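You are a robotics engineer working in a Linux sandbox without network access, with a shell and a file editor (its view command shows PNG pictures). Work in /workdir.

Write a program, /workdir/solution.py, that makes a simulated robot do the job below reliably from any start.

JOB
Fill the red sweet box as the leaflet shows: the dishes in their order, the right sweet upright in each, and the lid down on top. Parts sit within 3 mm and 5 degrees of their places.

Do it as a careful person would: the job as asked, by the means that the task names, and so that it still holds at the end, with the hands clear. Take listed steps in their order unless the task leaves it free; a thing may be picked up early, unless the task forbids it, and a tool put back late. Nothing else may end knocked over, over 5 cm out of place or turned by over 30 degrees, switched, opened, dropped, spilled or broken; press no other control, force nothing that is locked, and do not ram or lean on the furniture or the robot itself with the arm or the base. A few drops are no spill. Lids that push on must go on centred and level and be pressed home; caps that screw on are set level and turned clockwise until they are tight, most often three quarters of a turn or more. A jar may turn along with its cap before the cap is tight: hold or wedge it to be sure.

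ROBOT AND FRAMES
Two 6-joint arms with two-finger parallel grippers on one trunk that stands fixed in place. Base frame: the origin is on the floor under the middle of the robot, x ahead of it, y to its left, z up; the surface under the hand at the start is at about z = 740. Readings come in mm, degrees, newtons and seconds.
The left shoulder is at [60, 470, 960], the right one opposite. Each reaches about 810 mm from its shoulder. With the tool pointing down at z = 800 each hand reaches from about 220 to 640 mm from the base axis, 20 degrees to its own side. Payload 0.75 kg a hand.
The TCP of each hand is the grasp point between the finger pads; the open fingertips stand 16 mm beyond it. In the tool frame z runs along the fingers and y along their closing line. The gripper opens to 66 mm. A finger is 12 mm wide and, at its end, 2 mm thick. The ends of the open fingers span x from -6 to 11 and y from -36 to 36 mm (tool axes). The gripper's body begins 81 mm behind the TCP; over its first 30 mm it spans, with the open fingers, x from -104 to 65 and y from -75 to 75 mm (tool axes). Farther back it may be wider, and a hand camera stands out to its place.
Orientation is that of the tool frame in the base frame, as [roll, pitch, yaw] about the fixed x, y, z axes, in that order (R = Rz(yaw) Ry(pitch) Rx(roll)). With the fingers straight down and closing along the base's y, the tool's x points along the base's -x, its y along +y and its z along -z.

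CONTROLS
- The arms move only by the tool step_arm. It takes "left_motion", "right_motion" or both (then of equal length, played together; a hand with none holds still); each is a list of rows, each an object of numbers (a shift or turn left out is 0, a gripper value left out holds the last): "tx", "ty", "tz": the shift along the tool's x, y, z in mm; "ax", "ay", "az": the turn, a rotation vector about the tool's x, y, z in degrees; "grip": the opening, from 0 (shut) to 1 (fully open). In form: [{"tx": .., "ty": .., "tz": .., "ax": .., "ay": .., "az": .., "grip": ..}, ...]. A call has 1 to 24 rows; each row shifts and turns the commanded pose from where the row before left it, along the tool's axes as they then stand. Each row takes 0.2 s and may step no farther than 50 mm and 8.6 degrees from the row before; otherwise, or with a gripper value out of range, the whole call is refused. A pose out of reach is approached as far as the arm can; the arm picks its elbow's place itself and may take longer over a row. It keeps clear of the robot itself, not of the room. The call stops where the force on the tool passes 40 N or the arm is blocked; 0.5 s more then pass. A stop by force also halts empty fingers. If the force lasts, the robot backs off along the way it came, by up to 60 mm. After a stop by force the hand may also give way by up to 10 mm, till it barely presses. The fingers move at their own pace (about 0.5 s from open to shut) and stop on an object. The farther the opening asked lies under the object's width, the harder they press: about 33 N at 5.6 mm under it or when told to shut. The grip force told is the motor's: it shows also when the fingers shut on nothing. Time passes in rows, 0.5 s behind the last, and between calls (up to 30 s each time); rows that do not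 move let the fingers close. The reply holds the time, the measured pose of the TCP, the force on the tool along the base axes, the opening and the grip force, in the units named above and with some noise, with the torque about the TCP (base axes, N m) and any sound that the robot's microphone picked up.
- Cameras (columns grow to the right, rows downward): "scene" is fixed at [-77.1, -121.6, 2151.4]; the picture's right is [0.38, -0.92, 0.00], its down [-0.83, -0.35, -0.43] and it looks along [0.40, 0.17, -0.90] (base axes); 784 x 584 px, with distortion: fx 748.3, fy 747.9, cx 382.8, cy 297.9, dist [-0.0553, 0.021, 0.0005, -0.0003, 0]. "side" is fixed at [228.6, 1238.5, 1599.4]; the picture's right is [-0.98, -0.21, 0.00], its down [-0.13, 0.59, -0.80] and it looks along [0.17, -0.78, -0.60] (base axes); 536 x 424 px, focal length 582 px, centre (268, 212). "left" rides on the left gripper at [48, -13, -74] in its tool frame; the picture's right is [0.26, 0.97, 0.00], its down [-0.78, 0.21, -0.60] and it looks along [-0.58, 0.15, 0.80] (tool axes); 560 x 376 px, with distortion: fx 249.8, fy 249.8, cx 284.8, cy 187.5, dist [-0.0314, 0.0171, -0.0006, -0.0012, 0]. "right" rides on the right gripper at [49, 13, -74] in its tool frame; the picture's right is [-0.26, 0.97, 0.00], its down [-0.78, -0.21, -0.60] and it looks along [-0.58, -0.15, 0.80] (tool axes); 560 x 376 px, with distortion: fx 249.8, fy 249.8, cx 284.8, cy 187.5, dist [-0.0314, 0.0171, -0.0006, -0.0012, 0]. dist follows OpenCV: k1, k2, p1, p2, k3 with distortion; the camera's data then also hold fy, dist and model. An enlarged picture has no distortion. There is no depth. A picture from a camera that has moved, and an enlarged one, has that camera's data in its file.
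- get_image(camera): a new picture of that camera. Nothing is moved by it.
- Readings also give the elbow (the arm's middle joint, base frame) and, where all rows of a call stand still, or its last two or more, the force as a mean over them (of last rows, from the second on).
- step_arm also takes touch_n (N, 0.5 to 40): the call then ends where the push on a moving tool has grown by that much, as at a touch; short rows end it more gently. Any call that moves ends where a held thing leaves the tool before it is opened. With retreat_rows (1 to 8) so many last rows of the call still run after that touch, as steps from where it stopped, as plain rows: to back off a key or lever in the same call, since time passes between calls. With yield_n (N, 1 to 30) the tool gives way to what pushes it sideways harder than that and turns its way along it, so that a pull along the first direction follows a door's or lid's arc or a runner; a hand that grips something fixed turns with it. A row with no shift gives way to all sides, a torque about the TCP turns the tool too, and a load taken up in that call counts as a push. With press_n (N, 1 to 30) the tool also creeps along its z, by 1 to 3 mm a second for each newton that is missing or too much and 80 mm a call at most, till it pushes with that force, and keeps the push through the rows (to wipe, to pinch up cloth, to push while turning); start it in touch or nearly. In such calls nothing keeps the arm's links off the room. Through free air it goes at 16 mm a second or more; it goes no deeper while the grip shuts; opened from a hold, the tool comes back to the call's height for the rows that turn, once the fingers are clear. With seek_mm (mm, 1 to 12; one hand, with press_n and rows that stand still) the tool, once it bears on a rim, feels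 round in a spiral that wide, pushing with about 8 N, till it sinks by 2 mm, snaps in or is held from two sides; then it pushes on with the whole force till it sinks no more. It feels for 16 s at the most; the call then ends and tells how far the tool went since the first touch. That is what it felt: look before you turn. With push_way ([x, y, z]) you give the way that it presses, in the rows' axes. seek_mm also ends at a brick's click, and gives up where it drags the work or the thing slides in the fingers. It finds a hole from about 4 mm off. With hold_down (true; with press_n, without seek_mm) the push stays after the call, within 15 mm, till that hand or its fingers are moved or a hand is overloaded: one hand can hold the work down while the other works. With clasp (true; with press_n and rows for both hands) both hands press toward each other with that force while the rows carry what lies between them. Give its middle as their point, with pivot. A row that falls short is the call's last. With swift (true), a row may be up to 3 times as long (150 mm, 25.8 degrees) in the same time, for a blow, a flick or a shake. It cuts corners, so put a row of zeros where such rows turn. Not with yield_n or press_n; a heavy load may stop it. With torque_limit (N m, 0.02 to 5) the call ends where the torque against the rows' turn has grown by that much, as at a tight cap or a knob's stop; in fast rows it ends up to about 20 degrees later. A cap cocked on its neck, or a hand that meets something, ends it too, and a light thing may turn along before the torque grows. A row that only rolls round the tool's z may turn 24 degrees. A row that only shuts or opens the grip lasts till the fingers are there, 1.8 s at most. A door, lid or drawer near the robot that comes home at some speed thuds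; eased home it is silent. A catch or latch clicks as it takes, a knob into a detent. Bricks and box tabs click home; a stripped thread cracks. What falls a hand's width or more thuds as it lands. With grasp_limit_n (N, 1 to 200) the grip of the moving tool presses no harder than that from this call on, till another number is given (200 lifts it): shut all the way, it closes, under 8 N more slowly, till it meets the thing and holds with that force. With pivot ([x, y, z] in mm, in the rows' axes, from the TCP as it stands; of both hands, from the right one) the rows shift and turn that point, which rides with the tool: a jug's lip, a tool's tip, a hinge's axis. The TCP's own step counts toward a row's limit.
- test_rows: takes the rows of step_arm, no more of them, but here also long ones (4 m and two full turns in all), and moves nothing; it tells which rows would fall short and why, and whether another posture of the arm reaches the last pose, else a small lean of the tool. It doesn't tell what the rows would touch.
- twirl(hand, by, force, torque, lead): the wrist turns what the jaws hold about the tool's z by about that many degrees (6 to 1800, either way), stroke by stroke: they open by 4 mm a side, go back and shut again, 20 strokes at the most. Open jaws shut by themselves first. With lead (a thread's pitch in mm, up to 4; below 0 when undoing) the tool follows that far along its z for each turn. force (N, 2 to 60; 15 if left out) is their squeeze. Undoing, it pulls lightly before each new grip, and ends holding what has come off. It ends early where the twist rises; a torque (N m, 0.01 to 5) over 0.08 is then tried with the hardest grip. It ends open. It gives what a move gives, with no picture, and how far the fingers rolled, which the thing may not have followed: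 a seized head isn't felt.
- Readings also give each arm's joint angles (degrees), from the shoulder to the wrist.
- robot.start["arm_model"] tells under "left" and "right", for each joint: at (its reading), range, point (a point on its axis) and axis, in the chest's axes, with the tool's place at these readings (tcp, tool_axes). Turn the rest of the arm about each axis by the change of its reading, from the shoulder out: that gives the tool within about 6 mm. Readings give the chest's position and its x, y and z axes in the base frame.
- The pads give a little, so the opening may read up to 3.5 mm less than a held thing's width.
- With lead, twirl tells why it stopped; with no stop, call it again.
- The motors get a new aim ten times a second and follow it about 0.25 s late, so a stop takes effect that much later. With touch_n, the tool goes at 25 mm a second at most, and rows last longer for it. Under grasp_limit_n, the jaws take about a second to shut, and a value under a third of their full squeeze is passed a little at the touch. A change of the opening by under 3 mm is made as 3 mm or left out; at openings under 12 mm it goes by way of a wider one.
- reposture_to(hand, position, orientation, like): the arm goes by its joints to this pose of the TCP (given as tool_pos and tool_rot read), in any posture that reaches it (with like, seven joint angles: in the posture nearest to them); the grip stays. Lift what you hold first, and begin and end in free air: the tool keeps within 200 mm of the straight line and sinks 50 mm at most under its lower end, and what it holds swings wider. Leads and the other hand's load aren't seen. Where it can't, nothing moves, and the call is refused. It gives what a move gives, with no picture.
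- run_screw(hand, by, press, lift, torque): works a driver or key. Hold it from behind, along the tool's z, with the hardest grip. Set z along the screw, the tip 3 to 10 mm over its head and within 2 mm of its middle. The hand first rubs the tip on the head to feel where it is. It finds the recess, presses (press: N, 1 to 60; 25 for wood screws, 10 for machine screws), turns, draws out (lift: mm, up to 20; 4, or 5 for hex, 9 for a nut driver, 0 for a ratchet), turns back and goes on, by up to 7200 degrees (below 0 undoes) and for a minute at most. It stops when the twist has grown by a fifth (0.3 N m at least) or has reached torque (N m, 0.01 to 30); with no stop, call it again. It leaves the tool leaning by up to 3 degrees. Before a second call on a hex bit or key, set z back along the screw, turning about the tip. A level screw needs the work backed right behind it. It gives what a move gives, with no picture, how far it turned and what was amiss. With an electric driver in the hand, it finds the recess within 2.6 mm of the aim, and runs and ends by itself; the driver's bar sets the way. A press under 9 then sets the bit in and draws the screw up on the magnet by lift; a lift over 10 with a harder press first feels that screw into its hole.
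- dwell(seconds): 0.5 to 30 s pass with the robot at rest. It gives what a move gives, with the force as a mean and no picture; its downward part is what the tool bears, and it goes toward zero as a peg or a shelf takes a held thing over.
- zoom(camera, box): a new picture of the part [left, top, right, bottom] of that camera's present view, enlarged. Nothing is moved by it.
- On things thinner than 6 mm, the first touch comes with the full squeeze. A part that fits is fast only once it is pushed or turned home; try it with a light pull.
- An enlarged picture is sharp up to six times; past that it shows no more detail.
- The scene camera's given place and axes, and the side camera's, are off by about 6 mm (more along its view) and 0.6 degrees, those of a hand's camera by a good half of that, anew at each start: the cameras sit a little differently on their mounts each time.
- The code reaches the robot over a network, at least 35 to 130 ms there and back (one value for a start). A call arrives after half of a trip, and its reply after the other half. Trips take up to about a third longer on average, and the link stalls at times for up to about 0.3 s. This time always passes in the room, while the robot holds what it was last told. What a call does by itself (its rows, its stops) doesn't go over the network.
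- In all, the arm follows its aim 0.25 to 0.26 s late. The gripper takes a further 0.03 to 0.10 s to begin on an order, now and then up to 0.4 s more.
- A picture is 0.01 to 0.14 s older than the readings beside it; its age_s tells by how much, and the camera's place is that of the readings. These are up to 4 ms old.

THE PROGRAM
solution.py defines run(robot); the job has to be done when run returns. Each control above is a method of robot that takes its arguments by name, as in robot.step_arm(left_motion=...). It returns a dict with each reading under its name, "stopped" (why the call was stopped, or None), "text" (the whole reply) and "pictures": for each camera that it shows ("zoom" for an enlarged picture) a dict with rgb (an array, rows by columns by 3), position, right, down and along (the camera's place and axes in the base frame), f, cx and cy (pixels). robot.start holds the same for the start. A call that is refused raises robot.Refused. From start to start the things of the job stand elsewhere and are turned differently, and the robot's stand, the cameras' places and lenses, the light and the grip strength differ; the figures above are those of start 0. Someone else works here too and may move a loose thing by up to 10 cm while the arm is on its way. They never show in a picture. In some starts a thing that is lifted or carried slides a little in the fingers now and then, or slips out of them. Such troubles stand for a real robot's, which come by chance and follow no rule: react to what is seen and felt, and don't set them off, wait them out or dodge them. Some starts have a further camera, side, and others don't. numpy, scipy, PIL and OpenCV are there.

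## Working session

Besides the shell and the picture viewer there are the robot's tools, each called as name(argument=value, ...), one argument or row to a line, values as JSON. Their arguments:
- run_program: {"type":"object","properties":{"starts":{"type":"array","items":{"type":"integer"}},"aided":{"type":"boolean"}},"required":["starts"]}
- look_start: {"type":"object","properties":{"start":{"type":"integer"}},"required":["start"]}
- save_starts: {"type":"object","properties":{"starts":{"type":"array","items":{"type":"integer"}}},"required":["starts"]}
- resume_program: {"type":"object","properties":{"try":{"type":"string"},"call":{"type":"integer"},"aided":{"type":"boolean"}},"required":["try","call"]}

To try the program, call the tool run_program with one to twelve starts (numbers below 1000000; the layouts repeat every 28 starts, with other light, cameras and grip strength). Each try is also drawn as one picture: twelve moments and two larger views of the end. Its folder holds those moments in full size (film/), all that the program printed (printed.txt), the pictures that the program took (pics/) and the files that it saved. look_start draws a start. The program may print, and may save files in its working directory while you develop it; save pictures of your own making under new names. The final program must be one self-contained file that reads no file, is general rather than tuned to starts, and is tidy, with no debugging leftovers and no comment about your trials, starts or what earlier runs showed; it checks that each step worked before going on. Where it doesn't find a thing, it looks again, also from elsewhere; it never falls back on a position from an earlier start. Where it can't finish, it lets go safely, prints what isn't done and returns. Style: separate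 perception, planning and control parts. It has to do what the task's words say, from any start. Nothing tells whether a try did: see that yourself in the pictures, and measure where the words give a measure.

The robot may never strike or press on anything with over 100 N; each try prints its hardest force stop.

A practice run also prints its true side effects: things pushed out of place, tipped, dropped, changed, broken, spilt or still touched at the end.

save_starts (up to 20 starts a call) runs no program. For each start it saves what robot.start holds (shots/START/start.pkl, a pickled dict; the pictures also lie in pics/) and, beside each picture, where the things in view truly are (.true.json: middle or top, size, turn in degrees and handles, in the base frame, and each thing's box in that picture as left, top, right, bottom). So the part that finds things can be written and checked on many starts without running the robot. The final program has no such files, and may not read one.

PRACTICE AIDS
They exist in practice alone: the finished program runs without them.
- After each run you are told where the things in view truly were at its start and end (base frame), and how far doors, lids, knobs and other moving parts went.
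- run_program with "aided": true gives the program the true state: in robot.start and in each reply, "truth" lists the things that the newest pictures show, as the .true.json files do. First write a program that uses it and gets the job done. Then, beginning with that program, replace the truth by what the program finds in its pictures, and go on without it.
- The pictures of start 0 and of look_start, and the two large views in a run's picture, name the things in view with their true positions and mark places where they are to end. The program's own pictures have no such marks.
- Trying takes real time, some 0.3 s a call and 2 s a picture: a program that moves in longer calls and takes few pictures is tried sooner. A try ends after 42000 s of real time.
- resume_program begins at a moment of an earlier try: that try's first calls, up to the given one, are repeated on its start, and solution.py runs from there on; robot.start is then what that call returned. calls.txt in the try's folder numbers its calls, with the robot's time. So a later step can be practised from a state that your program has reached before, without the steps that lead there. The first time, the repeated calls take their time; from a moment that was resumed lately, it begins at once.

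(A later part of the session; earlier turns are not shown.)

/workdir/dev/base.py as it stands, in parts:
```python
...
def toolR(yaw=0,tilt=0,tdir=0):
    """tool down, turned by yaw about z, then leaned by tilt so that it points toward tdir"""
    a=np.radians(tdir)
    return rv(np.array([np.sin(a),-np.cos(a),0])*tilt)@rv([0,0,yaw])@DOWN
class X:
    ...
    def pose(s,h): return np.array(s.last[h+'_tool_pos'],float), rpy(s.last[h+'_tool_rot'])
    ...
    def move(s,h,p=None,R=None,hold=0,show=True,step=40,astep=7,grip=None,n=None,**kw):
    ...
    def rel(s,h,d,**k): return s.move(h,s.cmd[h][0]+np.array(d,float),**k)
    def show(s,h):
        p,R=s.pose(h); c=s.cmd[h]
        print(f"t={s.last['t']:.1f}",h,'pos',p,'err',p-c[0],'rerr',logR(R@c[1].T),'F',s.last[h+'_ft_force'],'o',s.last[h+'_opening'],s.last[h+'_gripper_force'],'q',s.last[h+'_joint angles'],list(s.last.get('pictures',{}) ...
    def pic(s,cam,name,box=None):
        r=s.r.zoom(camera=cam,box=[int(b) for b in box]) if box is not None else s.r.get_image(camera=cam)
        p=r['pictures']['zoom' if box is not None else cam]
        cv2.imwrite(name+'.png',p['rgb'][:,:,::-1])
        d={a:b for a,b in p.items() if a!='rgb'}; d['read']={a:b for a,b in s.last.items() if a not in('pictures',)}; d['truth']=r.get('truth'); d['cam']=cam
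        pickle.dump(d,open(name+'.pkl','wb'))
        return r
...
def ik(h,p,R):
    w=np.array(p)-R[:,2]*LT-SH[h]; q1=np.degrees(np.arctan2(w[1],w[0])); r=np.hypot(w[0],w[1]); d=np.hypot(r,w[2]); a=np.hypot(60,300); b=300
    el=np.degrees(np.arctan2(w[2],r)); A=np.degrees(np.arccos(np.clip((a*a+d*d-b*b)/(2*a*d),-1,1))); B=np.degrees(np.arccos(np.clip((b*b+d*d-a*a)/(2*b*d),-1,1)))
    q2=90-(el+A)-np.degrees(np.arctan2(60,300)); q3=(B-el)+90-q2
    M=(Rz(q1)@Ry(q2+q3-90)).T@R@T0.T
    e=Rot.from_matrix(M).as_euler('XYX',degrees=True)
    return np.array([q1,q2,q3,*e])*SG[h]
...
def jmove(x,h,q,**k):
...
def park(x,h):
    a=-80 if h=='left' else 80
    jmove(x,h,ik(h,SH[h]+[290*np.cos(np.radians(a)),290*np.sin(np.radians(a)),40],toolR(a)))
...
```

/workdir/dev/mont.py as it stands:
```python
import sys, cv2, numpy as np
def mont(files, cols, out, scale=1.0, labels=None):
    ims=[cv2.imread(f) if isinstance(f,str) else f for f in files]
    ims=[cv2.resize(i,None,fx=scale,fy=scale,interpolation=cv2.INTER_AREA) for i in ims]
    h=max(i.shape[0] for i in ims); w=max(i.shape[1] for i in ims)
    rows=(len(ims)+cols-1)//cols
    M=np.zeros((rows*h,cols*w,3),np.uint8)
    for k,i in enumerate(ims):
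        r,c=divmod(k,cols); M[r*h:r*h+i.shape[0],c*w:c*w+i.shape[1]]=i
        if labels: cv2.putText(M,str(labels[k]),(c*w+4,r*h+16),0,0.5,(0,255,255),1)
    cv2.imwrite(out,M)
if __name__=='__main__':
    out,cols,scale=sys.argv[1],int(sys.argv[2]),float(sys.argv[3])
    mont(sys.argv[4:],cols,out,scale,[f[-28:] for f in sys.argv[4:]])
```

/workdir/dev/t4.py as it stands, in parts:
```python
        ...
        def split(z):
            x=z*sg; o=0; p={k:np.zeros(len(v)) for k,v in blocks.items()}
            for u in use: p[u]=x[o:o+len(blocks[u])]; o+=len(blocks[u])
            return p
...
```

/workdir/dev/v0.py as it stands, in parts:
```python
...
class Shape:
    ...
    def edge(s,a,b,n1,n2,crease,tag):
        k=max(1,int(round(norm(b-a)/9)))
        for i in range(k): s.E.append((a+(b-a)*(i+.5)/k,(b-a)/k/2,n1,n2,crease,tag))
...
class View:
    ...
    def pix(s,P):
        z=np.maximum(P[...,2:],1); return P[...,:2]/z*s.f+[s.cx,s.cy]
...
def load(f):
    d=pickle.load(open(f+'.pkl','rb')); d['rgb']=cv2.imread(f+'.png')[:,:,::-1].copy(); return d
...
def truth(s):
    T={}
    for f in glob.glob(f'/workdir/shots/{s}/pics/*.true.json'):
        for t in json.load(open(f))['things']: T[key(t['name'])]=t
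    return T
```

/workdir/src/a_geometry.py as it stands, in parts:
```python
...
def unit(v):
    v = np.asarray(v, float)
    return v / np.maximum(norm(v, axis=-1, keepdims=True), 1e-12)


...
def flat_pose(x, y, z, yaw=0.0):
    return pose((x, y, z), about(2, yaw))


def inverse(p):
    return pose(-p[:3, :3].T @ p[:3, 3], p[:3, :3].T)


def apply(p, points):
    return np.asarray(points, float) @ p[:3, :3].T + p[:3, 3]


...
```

View /workdir/dev/m1.png

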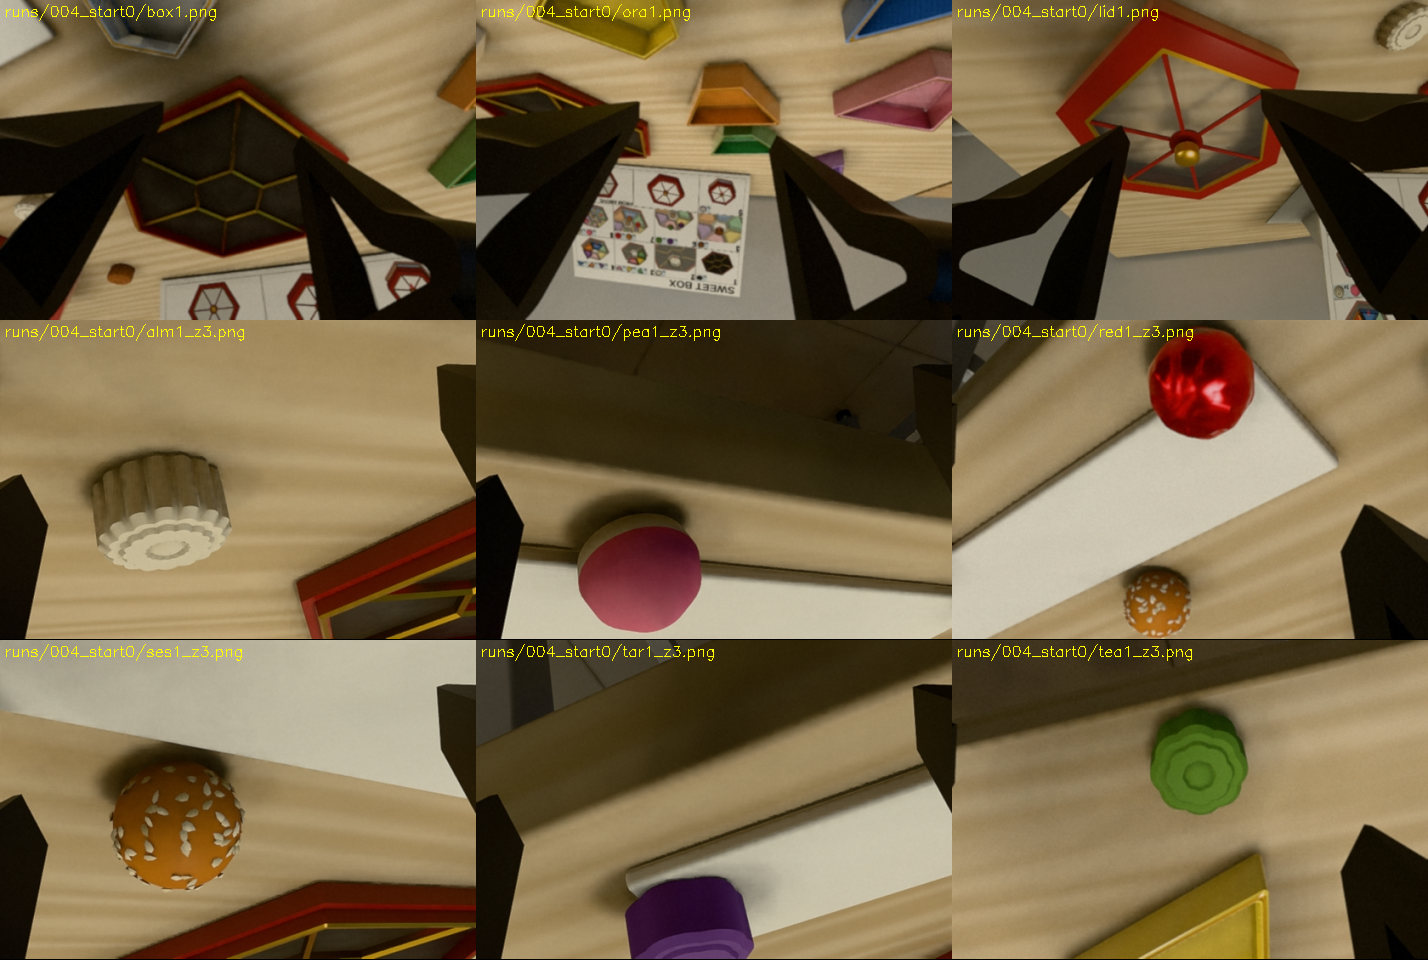

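```bash
cd /workdir; python dev/mont.py dev/m1.png 2 0.9 runs/005_start3/s.png runs/005_start12/s.png runs/005_start3/s2.png runs/005_start12/s1.png; python - <<'E'
import pickle
d=pickle.load(open('/workdir/shots/0/start.pkl','rb'))
print(d.keys()); print(d['arm_model']['left']); print({k:v for k,v in d['pictures']['scene'].items() if k!='rgb'})
import json
t=json.load(open('/workdir/shots/0/pics/000_scene.true.json')) if __import__('os').path.exists('/workdir/shots/0/pics/000_scene.true.json') else None
import glob; print(glob.glob('/workdir/shots/0/pics/*'))
for x in (t or {}).get('things',[]): print(x)
E
```

```text
dict_keys(['stopped', 'text', 't', 'left_tool_pos', 'left_tool_rot', 'left_ft_force', 'left_moment', 'left_opening', 'left_gripper_force', 'left_joint angles', 'left_elbow', 'right_tool_pos', 'right_tool_rot', 'right_ft_force', 'right_moment', 'right_opening', 'right_gripper_force', 'right_joint angles', 'right_elbow', 'chest position', 'chest axes', 'pictures', 'arm_model'])
{'at': [16.98, -4.1, 0.0, 100.45, -0.09, 84.91, 16.99], 'range': [[-175.0, 175.0], [-104.0, 70.0], [0.0, 0.0], [2.0, 178.0], [-175.0, 175.0], [-105.0, 126.0], [-175.0, 175.0]], 'point': [[60.0, 470.0, -48.0], [60.0, 470.0, 0.0], [60.0, 470.0, 0.0], [96.3, 458.9, 303.5], [286.4, 400.9, 281.4], [381.5, 371.9, 270.3], [379.3, 372.7, 165.6]], 'axis': [[0.0, 0.0, -1.0], [0.292, 0.9564, 0.0], [0.0, 0.0, 0.0], [0.292, 0.9564, 0.0], [-0.9506, 0.2902, 0.1106], [0.2921, 0.9564, 0.0015], [0.0206, -0.0079, 0.9998]], 'slides': [False, False, False, False, False, False, False], 'tcp': [377.4, 373.4, 70.6], 'tool_axes': [[-0.9998, -0.001, 0.0198], [-0.0008, 1.0, 0.0079], [-0.0198, 0.0079, -0.9998]]}
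{'position': array([ -77.1, -121.6, 2151.4]), 'right': array([ 0.3835, -0.9235,  0.    ]), 'down': array([-0.8324, -0.3457, -0.433 ]), 'along': array([ 0.3999,  0.1661, -0.9014]), 'f': 748.3, 'cx': 382.8, 'cy': 297.9, 'fy': 747.9, 'dist': array([-0.0553,  0.021 ,  0.0005, -0.0003,  0.    ]), 'model': 'radial', 'age_s': 0.03}
['/workdir/shots/0/pics/000_scene.png', '/workdir/shots/0/pics/000_left.json', '/workdir/shots/0/pics/000_left.png', '/workdir/shots/0/pics/000_side.true.json', '/workdir/shots/0/pics/000_scene.json', '/workdir/shots/0/pics/000_scene.true.json', '/workdir/shots/0/pics/000_right.true.json', '/workdir/shots/0/pics/000_right.png', '/workdir/shots/0/pics/000_left.true.json', '/workdir/shots/0/pics/000_side.json', '/workdir/shots/0/pics/000_right.json', '/workdir/shots/0/pics/000_side.png']
{'name': 'lacquer sweet box', 'centre': [552.0, 136.0, 748.0], 'size': [233.0, 202.0, 16.0], 'yaw': -84.0, 'tilt': 0, 'foot_top_z': [740.0, 756.0], 'box': [325, 240, 432, 338]}
{'name': 'white centre dish', 'centre': [386.0, 155.0, 753.0], 'size': [66.0, 57.0, 26.0], 'yaw': -59.0, 'tilt': 0, 'foot_top_z': [740.0, 766.0], 'box': [320, 335, 354, 368]}
{'name': 'pink fan dish', 'centre': [475.0, 516.0, 753.0], 'size': [100.0, 58.0, 26.0], 'yaw': -106.0, 'tilt': 0, 'foot_top_z': [740.0, 766.0], 'box': [182, 239, 221, 270]}
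{'name': 'yellow fan dish', 'centre': [383.0, 319.0, 753.0], 'size': [100.0, 58.0, 26.0], 'yaw': 118.0, 'tilt': 0, 'foot_top_z': [740.0, 766.0], 'box': [238, 308, 287, 341]}
{'name': 'green fan dish', 'centre': [557.0, 375.0, 753.0], 'size': [100.0, 58.0, 26.0], 'yaw': -84.0, 'tilt': 0, 'foot_top_z': [740.0, 766.0], 'box': [258, 226, 302, 262]}
{'name': 'blue fan dish', 'centre': [372.0, 483.0, 753.0], 'size': [100.0, 58.0, 26.0], 'yaw': -75.0, 'tilt': 0, 'foot_top_z': [740.0, 766.0], 'box': [168, 282, 216, 316]}
{'name': 'orange fan dish', 'centre': [477.0, 367.0, 753.0], 'size': [100.0, 58.0, 26.0], 'yaw': -88.0, 'tilt': 0, 'foot_top_z': [740.0, 766.0], 'box': [245, 257, 290, 295]}
{'name': 'purple fan dish', 'centre': [669.0, 501.0, 753.0], 'size': [100.0, 58.0, 26.0], 'yaw': 17.0, 'tilt': 0, 'foot_top_z': [740.0, 766.0], 'box': [229, 168, 261, 206]}
{'name': 'small mooncake', 'centre': [657.0, -70.0, 749.0], 'size': [34.0, 34.0, 19.0], 'yaw': 71.0, 'tilt': 0, 'foot_top_z': [740.0, 759.0], 'box': [480, 272, 497, 289]}
{'name': 'green tea cake', 'centre': [292.0, 331.0, 749.0], 'size': [32.0, 32.0, 18.0], 'yaw': -47.0, 'tilt': 0, 'foot_top_z': [740.0, 758.0], 'box': [228, 354, 246, 370]}
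{'name': 'taro cake', 'centre': [379.0, -366.0, 755.0], 'size': [32.0, 32.0, 18.0], 'yaw': 97.0, 'tilt': 0, 'foot_top_z': [746.0, 764.0], 'box': [579, 445, 596, 460]}
{'name': 'red foil sweet', 'centre': [329.0, 72.0, 754.0], 'size': [30.0, 30.0, 20.0], 'yaw': -114.0, 'tilt': 25, 'foot_top_z': [737.0, 772.0], 'box': [357, 385, 373, 400]}
{'name': 'sesame ball', 'centre': [417.0, -18.0, 753.0], 'size': [30.0, 30.0, 26.0], 'yaw': -68.0, 'tilt': 0, 'foot_top_z': [740.0, 766.0], 'box': [416, 363, 432, 379]}
{'name': 'almond cake', 'centre': [504.0, -55.0, 748.0], 'size': [32.0, 32.0, 17.0], 'yaw': -47.0, 'tilt': 0, 'foot_top_z': [740.0, 757.0]}
{'name': 'peach bun', 'centre': [332.0, -96.0, 757.0], 'size': [32.0, 32.0, 28.0], 'yaw': 156.0, 'tilt': 18, 'foot_top_z': [737.0, 776.0], 'box': [438, 414, 455, 431]}
{'name': 'sweet box lid', 'centre': [599.0, -239.0, 770.0], 'size': [233.0, 202.0, 61.0], 'yaw': 10.0, 'tilt': 0, 'foot_top_z': [740.0, 801.0], 'box': [503, 277, 612, 387]}
```

View /workdir/dev/m1.png

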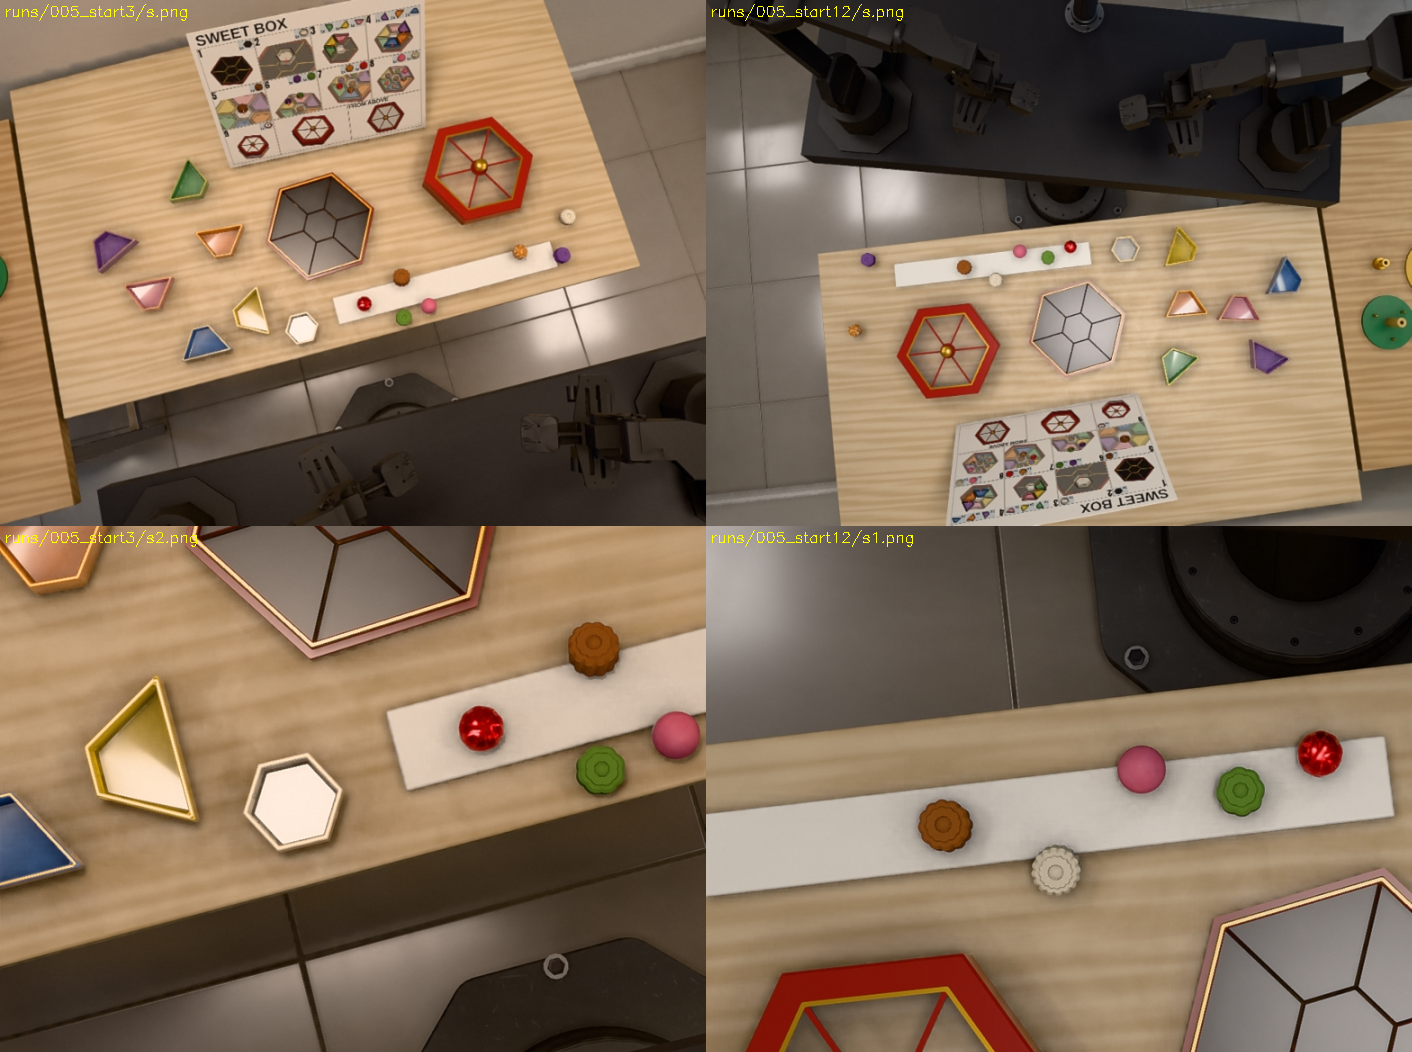

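```bash
cd /workdir; cat > dev/t6.py <<'E'
exec(open('/workdir/dev/v0.py').read())
import sys; sys.path.insert(0,'/workdir/dev'); from mont import mont
ims=[]
for s in range(12):
    d=pickle.load(open(f'/workdir/shots/{s}/start.pkl','rb')); v=View(d['pictures']['scene'])
    X,Y=np.meshgrid(np.arange(1100,150,-3.5),np.arange(900,-750,-3.5),indexing='ij')
    uv=v.pix(apply(inverse(v.pose),np.stack([X,Y,X*0+740],-1))).astype(np.float32)
    im=cv2.remap(v.rgb[:,:,::-1].copy(),uv,None,cv2.INTER_LINEAR)
    for x in (300,500,700,900):
        for y in range(-600,900,200): cv2.circle(im,(int((900-y)/3.5),int((1100-x)/3.5)),1,(255,255,0),-1)
    ims.append(im); print(s,v.pose[:3,3],v.f,v.rgb.shape, 'side' in d['pictures'])
mont(ims,3,'/workdir/dev/m1.png',1,list(range(12)))
E
python dev/t6.py
```

```text
0 [ -77.1 -121.6 2151.4] 748.3 (584, 784, 3) True
1 [ 597.4 -130.2 1933.2] 468.1 (584, 784, 3) True
2 [  25.   188.7 2215.4] 748.3 (584, 784, 3) True
3 [ 270.7  129.1 1892.5] 649.0 (584, 784, 3) True
4 [ 224.3 -311.6 1807.1] 575.3 (584, 784, 3) True
5 [-112.5  261.3 2209.6] 748.3 (584, 784, 3) True
6 [ -11.7  320.7 2123.9] 748.3 (584, 784, 3) True
7 [ 202.2   27.  1895.6] 612.6 (584, 784, 3) True
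8 [ 248.1  183.5 1844.3] 566.2 (584, 784, 3) True
9 [ 322.  -340.4 1801.6] 542.7 (584, 784, 3) True
10 [-115.9  245.9 2174.4] 748.3 (584, 784, 3) True
11 [ -83.9  183.6 2166.5] 748.3 (584, 784, 3) True
```

View /workdir/dev/m1.png

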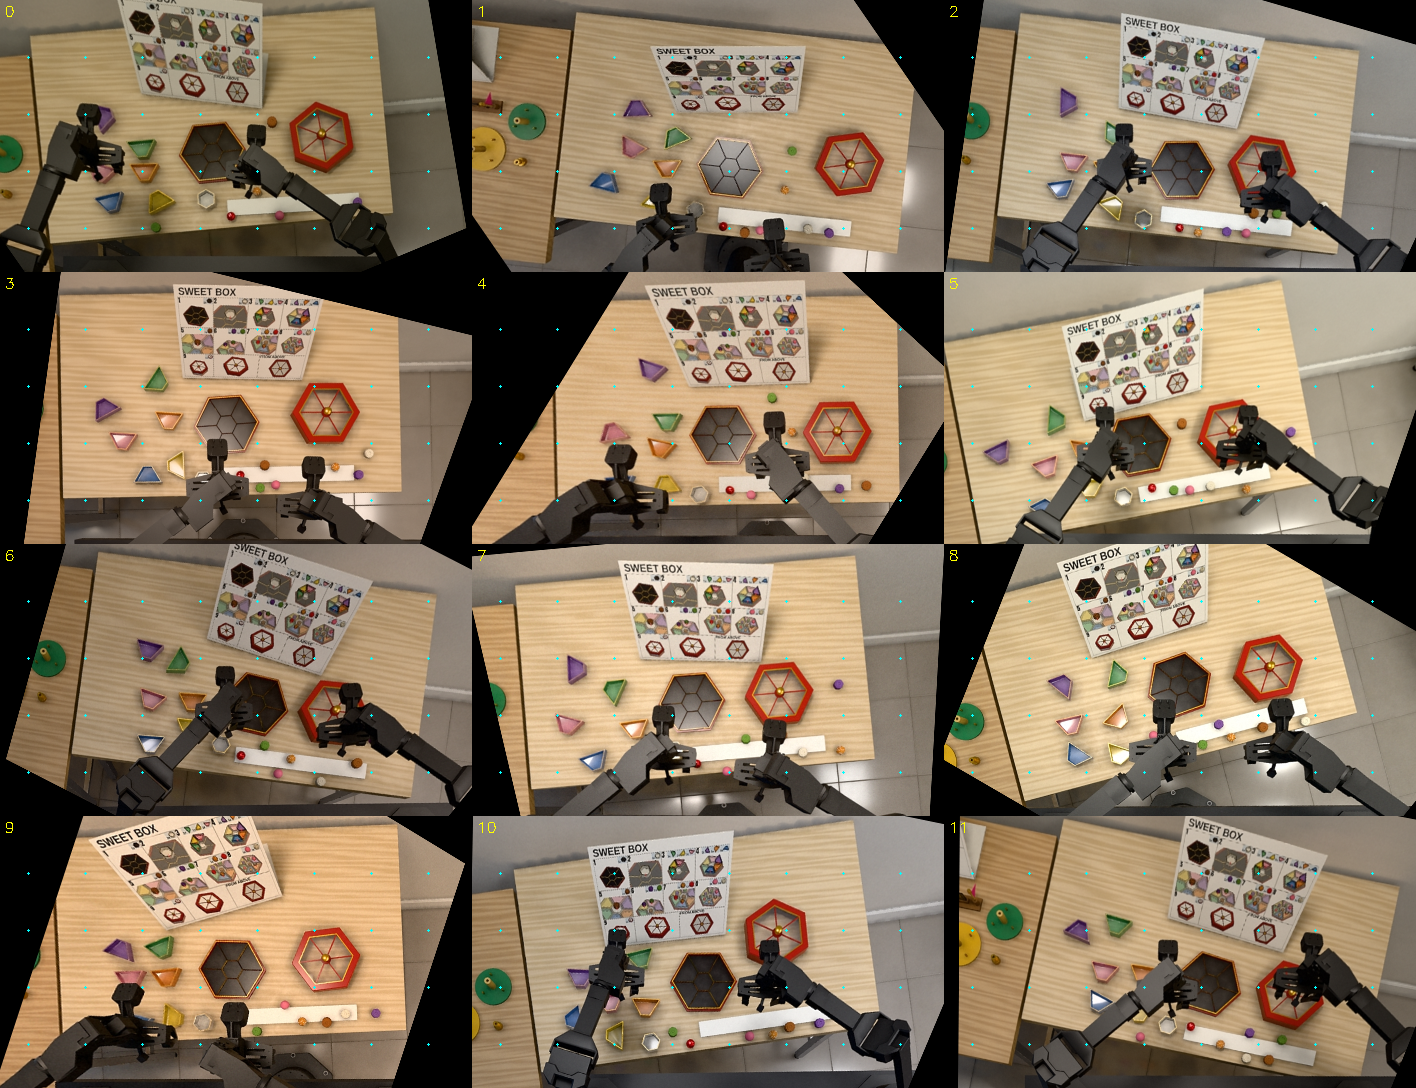

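```bash
cd /workdir; cat > dev/t7.py <<'E'
exec(open('/workdir/dev/v0.py').read())
from scipy.optimize import least_squares
# corners read off the rectified montage: bottom-left, bottom-right, top-right, top-left
C={1:[(674,112),(795,113),(805,46),(651,46)],2:[(1119,109),(1238,127),(1264,39),(1121,14)],4:[(689,388),(809,383),(806,280),(645,286)],7:[(638,660),(759,662),(774,564),(618,561)],10:[(607,946),(726,935),(734,831),(588,847)],5:[(1084,419),(1201,388),(1203,289),(1062,326)]}
cam={s:pickle.load(open(f'/workdir/shots/{s}/start.pkl','rb'))['pictures']['scene']['position'] for s in C}
def xy(s,u,v): return np.array([1100-(v-272*(s//3))*3.5,900-(u-472*(s%3))*3.5])
def res(x):
    R=[]
    for k,s in enumerate(C):
        w,L,a,z0=x[:4]; T=flat_pose(*x[4+3*k:6+3*k],740,x[6+3*k]); c,sn=np.cos(np.radians(a)),np.sin(np.radians(a))
        P=apply(T,[(0,w/2,z0),(0,-w/2,z0),(L*sn,-w/2,z0+L*c),(L*sn,w/2,z0+L*c)]); e=cam[s]; Q=e+(P-e)*((740-e[2])/(P[:,2]-e[2]))[:,None]
        R.append((Q[:,:2]-[xy(s,*p) for p in C[s]]).ravel())
    return np.r_[np.concatenate(R),(x[3]-2)]
r=least_squares(res,[420,297,30,2]+[720,50,0]*len(C)); print(r.x,np.abs(r.fun).max())
# table corners (near-left, near-right) and board ends
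for s,(a,b,c,d) in {4:[(560,505),(899,501),(719,484),(851,483)],7:[(533,789),(875,759),(693,755),(825,743)],1:[(555,219),(897,252),(719,215),(850,228)]}.items():
    a,b,c,d=[xy(s,*p) for p in (a,b,c,d)]; m=(c+d)/2; ey=unit(c-d); ex=np.array([ey[1],-ey[0]]); print(s,[(round((p-m)@ex),round((p-m)@ey)) for p in (a,b,c,d)])
E
python dev/t7.py; python - <<'E'
exec(open('/workdir/dev/v0.py').read())
for s in range(20):
    T=truth(s); print(s,[(k,t['tilt'],int(t['centre'][2]-740)) for k,t in T.items() if t['tilt']>0], [k for k in T if k not in 'box lid white pink yellow green blue orange purple mooncake tea taro foil sesame almond peach'.split()])
E
```

```text
[422.43 297.5   31.91   3.49 707.49 -21.93  -0.4  683.16  81.58  -9.24 702.65 -70.78   2.19 691.79 102.68  -1.37 661.23 221.64   6.06 635.66 204.51  14.74] 5.139416084315343
4 [(-69, 788), (-64, -399), (0, 231), (0, -231)]
7 [(-68, 800), (-72, -401), (0, 232), (0, -232)]
1 [(-71, 800), (-67, -402), (0, 230), (0, -230)]
0 [('foil', 25, 14), ('peach', 18, 17)] []
1 [('foil', 17, 13), ('peach', 23, 17)] []
2 [('mooncake', 16, 14), ('taro', 14, 13), ('foil', 9, 12), ('peach', 22, 17)] []
3 [('mooncake', 20, 15), ('taro', 13, 12), ('peach', 19, 17)] []
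4 [('peach', 18, 17)] []
5 [] []
6 [('tea', 12, 12)] []
7 [('mooncake', 13, 13), ('tea', 15, 13), ('foil', 20, 14)] []
8 [('mooncake', 16, 14), ('tea', 13, 12), ('sesame', 14, 15)] []
9 [('mooncake', 20, 15), ('peach', 26, 17)] []
10 [('mooncake', 14, 13), ('taro', 14, 13)] []
11 [('mooncake', 13, 13), ('tea', 14, 13), ('taro', 14, 13)] []
12 [('almond', 15, 12)] []
13 [('tea', 13, 12), ('foil', 17, 13)] []
14 [] ['long']
15 [('tea', 15, 13), ('almond', 16, 13)] []
16 [('mooncake', 17, 14)] []
17 [('tea', 17, 13)] []
18 [('taro', 21, 14), ('foil', 21, 14), ('peach', 17, 17)] []
19 [('sesame', 102, 15)] []
```

```bash
cd /workdir
grep -h -A12 '"long' shots/14/pics/*.true.json | head -5 | cut -c1-300
cat > dev/e4.py <<'E'
def run(robot):
    x=X(robot); T={t['name']:np.array(t['centre']) for t in robot.start['truth']}
    B=T['lacquer sweet box']; h='left'
    park(x,'right'); R=toolR(-34+180,10,-34)
    p=B+[-55,30,0]; p[2]=830
    jmove(x,h,ik(h,p,toolR(-34,10,-34))); x.move(h,grip=0)
    x.rel(h,[0,0,-100],step=10,touch_n=8); print(x.last['text'][:300])
    x.last=robot.step_arm(left_motion=[{'tx':0.}]*2); x.show(h)
    p,R=x.pose(h); x.cmd[h]=(p,R)
    x.rel(h,[0,0,6]);x.rel(h,[0,0,6]); x.pic(h,'a')
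    x.rel(h,[-100,0,0],step=6); x.pic(h,'b')
    x.rel(h,[10,0,0]); x.rel(h,[0,0,80])
    p,R=x.pose(h); q=x.last['left_joint angles']
    x.last=robot.reposture_to(hand=h,position=list(p),orientation=x.last['left_tool_rot'],like=q); x.cmd[h]=(p,R); x.show(h); print(x.last['text'][:200])
    x.last=robot.step_arm(left_motion=[{'tx':0.}]*2); x.show(h)
    x.rel(h,[0,0,30]); x.rel(h,[0,0,-30])
    print(robot.test_rows(left_motion=[{'tx':-400.}])['text'])
E
cat dev/base.py dev/e4.py > solution.py
```

```text
{"time_s": 0.0, "things": [{"name": "lacquer sweet box", "centre": [501.0, 125.0, 748.0], "size": [233.0, 202.0, 16.0], "yaw": -78.0, "tilt": 0, "foot_top_z": [740.0, 756.0], "box": [162, 95, 282, 203]}, {"name": "white centre dish", "centre": [289.0, 224.0, 753.0], "size": [66.0, 57.0, 26.0], "yaw"
--
{"time_s": 0.0, "things": [{"name": "lacquer sweet box", "centre": [501.0, 125.0, 748.0], "size": [233.0, 202.0, 16.0], "yaw": -78.0, "tilt": 0, "foot_top_z": [740.0, 756.0], "box": [374, 49, 547, 182]}, {"name": "white centre dish", "centre": [289.0, 224.0, 753.0], "size": [66.0, 57.0, 26.0], "yaw"
--
{"time_s": 0.0, "things": [{"name": "lacquer sweet box", "centre": [501.0, 125.0, 748.0], "size": [233.0, 202.0, 16.0], "yaw": -78.0, "tilt": 0, "foot_top_z": [740.0, 756.0], "box": [277, 195, 382, 287]}, {"name": "white centre dish", "centre": [289.0, 224.0, 753.0], "size": [66.0, 57.0, 26.0], "yaw
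```

run_program(
  starts=[0],
  aided=true,
)

```text
start 0: the program ran to its end; ended at 24 s after 17 calls; force stops 0; side effects: none; picture: runs/006_start0/film.png
truly, at the start (base frame, mm): lacquer sweet box middle [552.0, 136.0, 748.0], turned -84.0 degrees; white centre dish middle [386.0, 155.0, 753.0], turned -59.0 degrees; pink fan dish middle [475.0, 516.0, 753.0], turned -106.0 degrees; yellow fan dish middle [383.0, 319.0, 753.0], turned 118.0 degrees; green fan dish middle [557.0, 375.0, 753.0], turned -84.0 degrees; blue fan dish middle [372.0, 483.0, 753.0], turned -75.0 degrees; orange fan dish middle [477.0, 367.0, 753.0], turned -88.0 degrees; purple fan dish middle [669.0, 501.0, 753.0], turned 17.0 degrees; small mooncake middle [657.0, -70.0, 749.0], turned 71.0 degrees; green tea cake middle [292.0, 331.0, 749.0], turned -47.0 degrees; taro cake middle [379.0, -366.0, 755.0], turned 97.0 degrees; red foil sweet middle [329.0, 72.0, 754.0], turned -114.0 degrees; sesame ball middle [417.0, -18.0, 753.0], turned -68.0 degrees; almond cake middle [504.0, -55.0, 748.0], turned -47.0 degrees; peach bun middle [332.0, -96.0, 757.0], turned 156.0 degrees; sweet box lid middle [599.0, -239.0, 770.0], turned 10.0 degrees
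truly, at the end (base frame, mm): lacquer sweet box middle [610.0, 194.0, 748.0], turned -83.0 degrees; white centre dish middle [365.0, 152.0, 753.0], turned -55.0 degrees; pink fan dish middle [475.0, 516.0, 753.0], turned -106.0 degrees; yellow fan dish middle [383.0, 319.0, 753.0], turned 118.0 degrees; green fan dish middle [557.0, 375.0, 753.0], turned -84.0 degrees; blue fan dish middle [372.0, 483.0, 753.0], turned -75.0 degrees; orange fan dish middle [477.0, 367.0, 753.0], turned -88.0 degrees; purple fan dish middle [669.0, 501.0, 753.0], turned 17.0 degrees; small mooncake middle [657.0, -70.0, 749.0], turned 71.0 degrees; green tea cake middle [292.0, 331.0, 749.0], turned -47.0 degrees; taro cake middle [379.0, -366.0, 755.0], turned 97.0 degrees; red foil sweet middle [329.0, 72.0, 754.0], turned -114.0 degrees; sesame ball middle [417.0, -18.0, 753.0], turned -68.0 degrees; almond cake middle [504.0, -55.0, 748.0], turned -47.0 degrees; peach bun middle [332.0, -96.0, 757.0], turned 156.0 degrees; sweet box lid middle [599.0, -239.0, 770.0], turned 10.0 degrees
 was asked; the commanded pose now lies on the row's line, as far along as the tool got
t=11.1 left pos [503.1 166.7 757.5] err [ 6.1  0.7 27.5] rerr [-0.23 -0.69  0.04] F [1.4, -0.3, 0.6] o 0.0 25.6 q [34.5, 45.4, 0.0, 80.0, -0.5, 43.9, 0.8] []
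t: 11.1
left_tool_pos: [503.1, 166.7, 757.5]
left_tool_rot: [179.8, 10.7, 146.0]
left_ft_force: [1.4, -0.3, 0.6]
left_moment: [0.02, 0.06, -0.02]
left_opening: 0.0
left_gripper_force: 25.6
left_joint angles: [34.5, 45.4, 0.0, 80.0, -0.5, 43.9, 0.8]
left_elbow: [270.9, 324.9, 1127.9]
right_tool_pos: 
t=12.1 left pos [503.4 166.5 757.5] err [ 6.4  0.5 27.5] rerr [-0.28 -0.77  0.04] F [1.2, -1.6, 0.4] o 0.0 25.9 q [34.5, 45.4, 0.0, 80.0, -0.5, 43.8, 0.8] []
t=13.0 left pos [502.  167.4 757.6] err [-1.4  0.9 -5.9] rerr [0.22 0.33 0.  ] F [2.2, -1.2, 0.3] o 0.0 25.8 q [34.5, 45.4, 0.0, 80.0, -0.5, 44.2, 0.8] []
t=13.8 left pos [500.1 168.8 759.7] err [-3.3  2.3 -9.8] rerr [0.75 0.94 0.02] F [1.7, -1.2, -1.4] o 0.0 25.5 q [34.5, 45.1, 0.0, 80.0, -0.5, 45.2, 0.8] []
t=17.9 left pos [405.6 168.9 765.6] err [ 2.2  2.4 -3.9] rerr [0.52 0.25 0.25] F [4.2, -1.9, -1.2] o 0.0 25.9 q [41.9, 33.3, 0.0, 102.6, -3.5, 34.0, 10.8] []
t=18.9 left pos [408.  167.1 768.2] err [-5.4  0.6 -1.3] rerr [ 0.47  0.17 -0.24] F [-2.0, 3.0, 1.1] o 0.0 25.7 q [41.9, 33.3, 0.0, 102.0, -3.3, 34.5, 10.2] []
t=19.9 left pos [407.6 168.7 838.5] err [ -5.8   2.2 -11. ] rerr [ 1.    0.77 -0.13] F [0.1, -0.5, -1.0] o 0.0 25.9 q [41.8, 25.0, 0.0, 99.7, -2.6, 45.9, 9.2] []
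t=20.7 left pos [406.2 168.8 835.4] err [-1.4  0.1 -3.1] rerr [ 0.14  0.39 -0.02] F [-0.1, -0.2, 2.3] o 0.0 26.5 q [41.7, 25.3, 0.0, 99.9, -2.3, 45.8, 9.0] []
t: 20.7
left_tool_pos: [406.2, 168.8, 835.4]
left_tool_rot: [179.5, 9.2, 145.8]
left_ft_force: [-0.1, -0.2, 2.3]
left_moment: [0.02, -0.03, -0.01]
left_opening: 0.0
left_gripper_force: 26.5
left_joint
t=21.7 left pos [406.1 168.8 835. ] err [-1.5  0.1 -3.5] rerr [ 0.06  0.44 -0.03] F [0.5, -1.4, 1.5] o 0.0 25.7 q [41.7, 25.4, 0.0, 99.9, -2.3, 45.7, 9.0] []
t=22.6 left pos [401.1 173.5 849.8] err [ -6.5   4.8 -18.7] rerr [1.63 2.04 0.03] F [-0.3, 0.4, -2.3] o 0.0 25.3 q [41.7, 23.9, 0.0, 98.9, -2.2, 50.4, 8.8] []
t=23.4 left pos [406.9 168.  835. ] err [-0.7 -0.7 -3.5] rerr [ 0.17  0.61 -0.13] F [0.2, 0.5, 1.5] o 0.0 25.7 q [41.7, 25.7, 0.0, 99.3, -2.1, 46.2, 8.8] []
left hand would fall short: row 1 (row 1: joint 2 at its end (1 is at the shoulder); short by 228.0 mm and 0.0 degrees; no clear posture reaches the last pose from here)
```

```bash
cd /workdir; head -c 1500 runs/006_start0/printed.txt; python dev/mont.py dev/m1.png 2 1 runs/006_start0/a.png runs/006_start0/b.png; python - <<'E'
exec(open('/workdir/dev/v0.py').read())
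print(truth(14)['long'])
E
```

```text
t=6.9 left pos [497.8 170.7 829.3] err [ 0.8  4.7 -0.7] rerr [0.36 0.   0.05] F [-1.2, 1.5, 0.3] o 0.0 25.6 q [34.5, 37.3, 0.0, 79.8, -0.5, 53.1, 0.8] []
STOP stopped in row 9 (left hand): the force on the tool changed by as much as was asked; the commanded pose now lies on the row's line, as far along as the tool got
t=11.1 left pos [503.1 166.7 757.5] err [ 6.1  0.7 27.5] rerr [-0.23 -0.69  0.04] F [1.4, -0.3, 0.6] o 0.0 25.6 q [34.5, 45.4, 0.0, 80.0, -0.5, 43.9, 0.8] []
t: 11.1
left_tool_pos: [503.1, 166.7, 757.5]
left_tool_rot: [179.8, 10.7, 146.0]
left_ft_force: [1.4, -0.3, 0.6]
left_moment: [0.02, 0.06, -0.02]
left_opening: 0.0
left_gripper_force: 25.6
left_joint angles: [34.5, 45.4, 0.0, 80.0, -0.5, 43.9, 0.8]
left_elbow: [270.9, 324.9, 1127.9]
right_tool_pos: 
t=12.1 left pos [503.4 166.5 757.5] err [ 6.4  0.5 27.5] rerr [-0.28 -0.77  0.04] F [1.2, -1.6, 0.4] o 0.0 25.9 q [34.5, 45.4, 0.0, 80.0, -0.5, 43.8, 0.8] []
t=13.0 left pos [502.  167.4 757.6] err [-1.4  0.9 -5.9] rerr [0.22 0.33 0.  ] F [2.2, -1.2, 0.3] o 0.0 25.8 q [34.5, 45.4, 0.0, 80.0, -0.5, 44.2, 0.8] []
t=13.8 left pos [500.1 168.8 759.7] err [-3.3  2.3 -9.8] rerr [0.75 0.94 0.02] F [1.7, -1.2, -1.4] o 0.0 25.5 q [34.5, 45.1, 0.0, 80.0, -0.5, 45.2, 0.8] []
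t=17.9 left pos [405.6 168.9 765.6] err [ 2.2  2.4 -3.9] rerr [0.52 0.25 0.25] F [4.2, -1.9, -1.2] o 0.0 25.9 q [41.9, 33.3, 0.0, 102.6, -3.5, 34.0, 10.8] []
t=18.9 left pos [408.  167.1 768.2] err [-5.4  0.6 -1.3] rerr [ 0.47  0.17 -0.24] F [-2.0, 3.0{'name': 'long sweet board', 'centre': [342.0, -102.0, 743.0], 'size': [460.0, 55.0, 6.0], 'yaw': -79.0, 'tilt': 0, 'foot_top_z': [740.0, 746.0], 'box': [-7, -8, 235, 46]}
```

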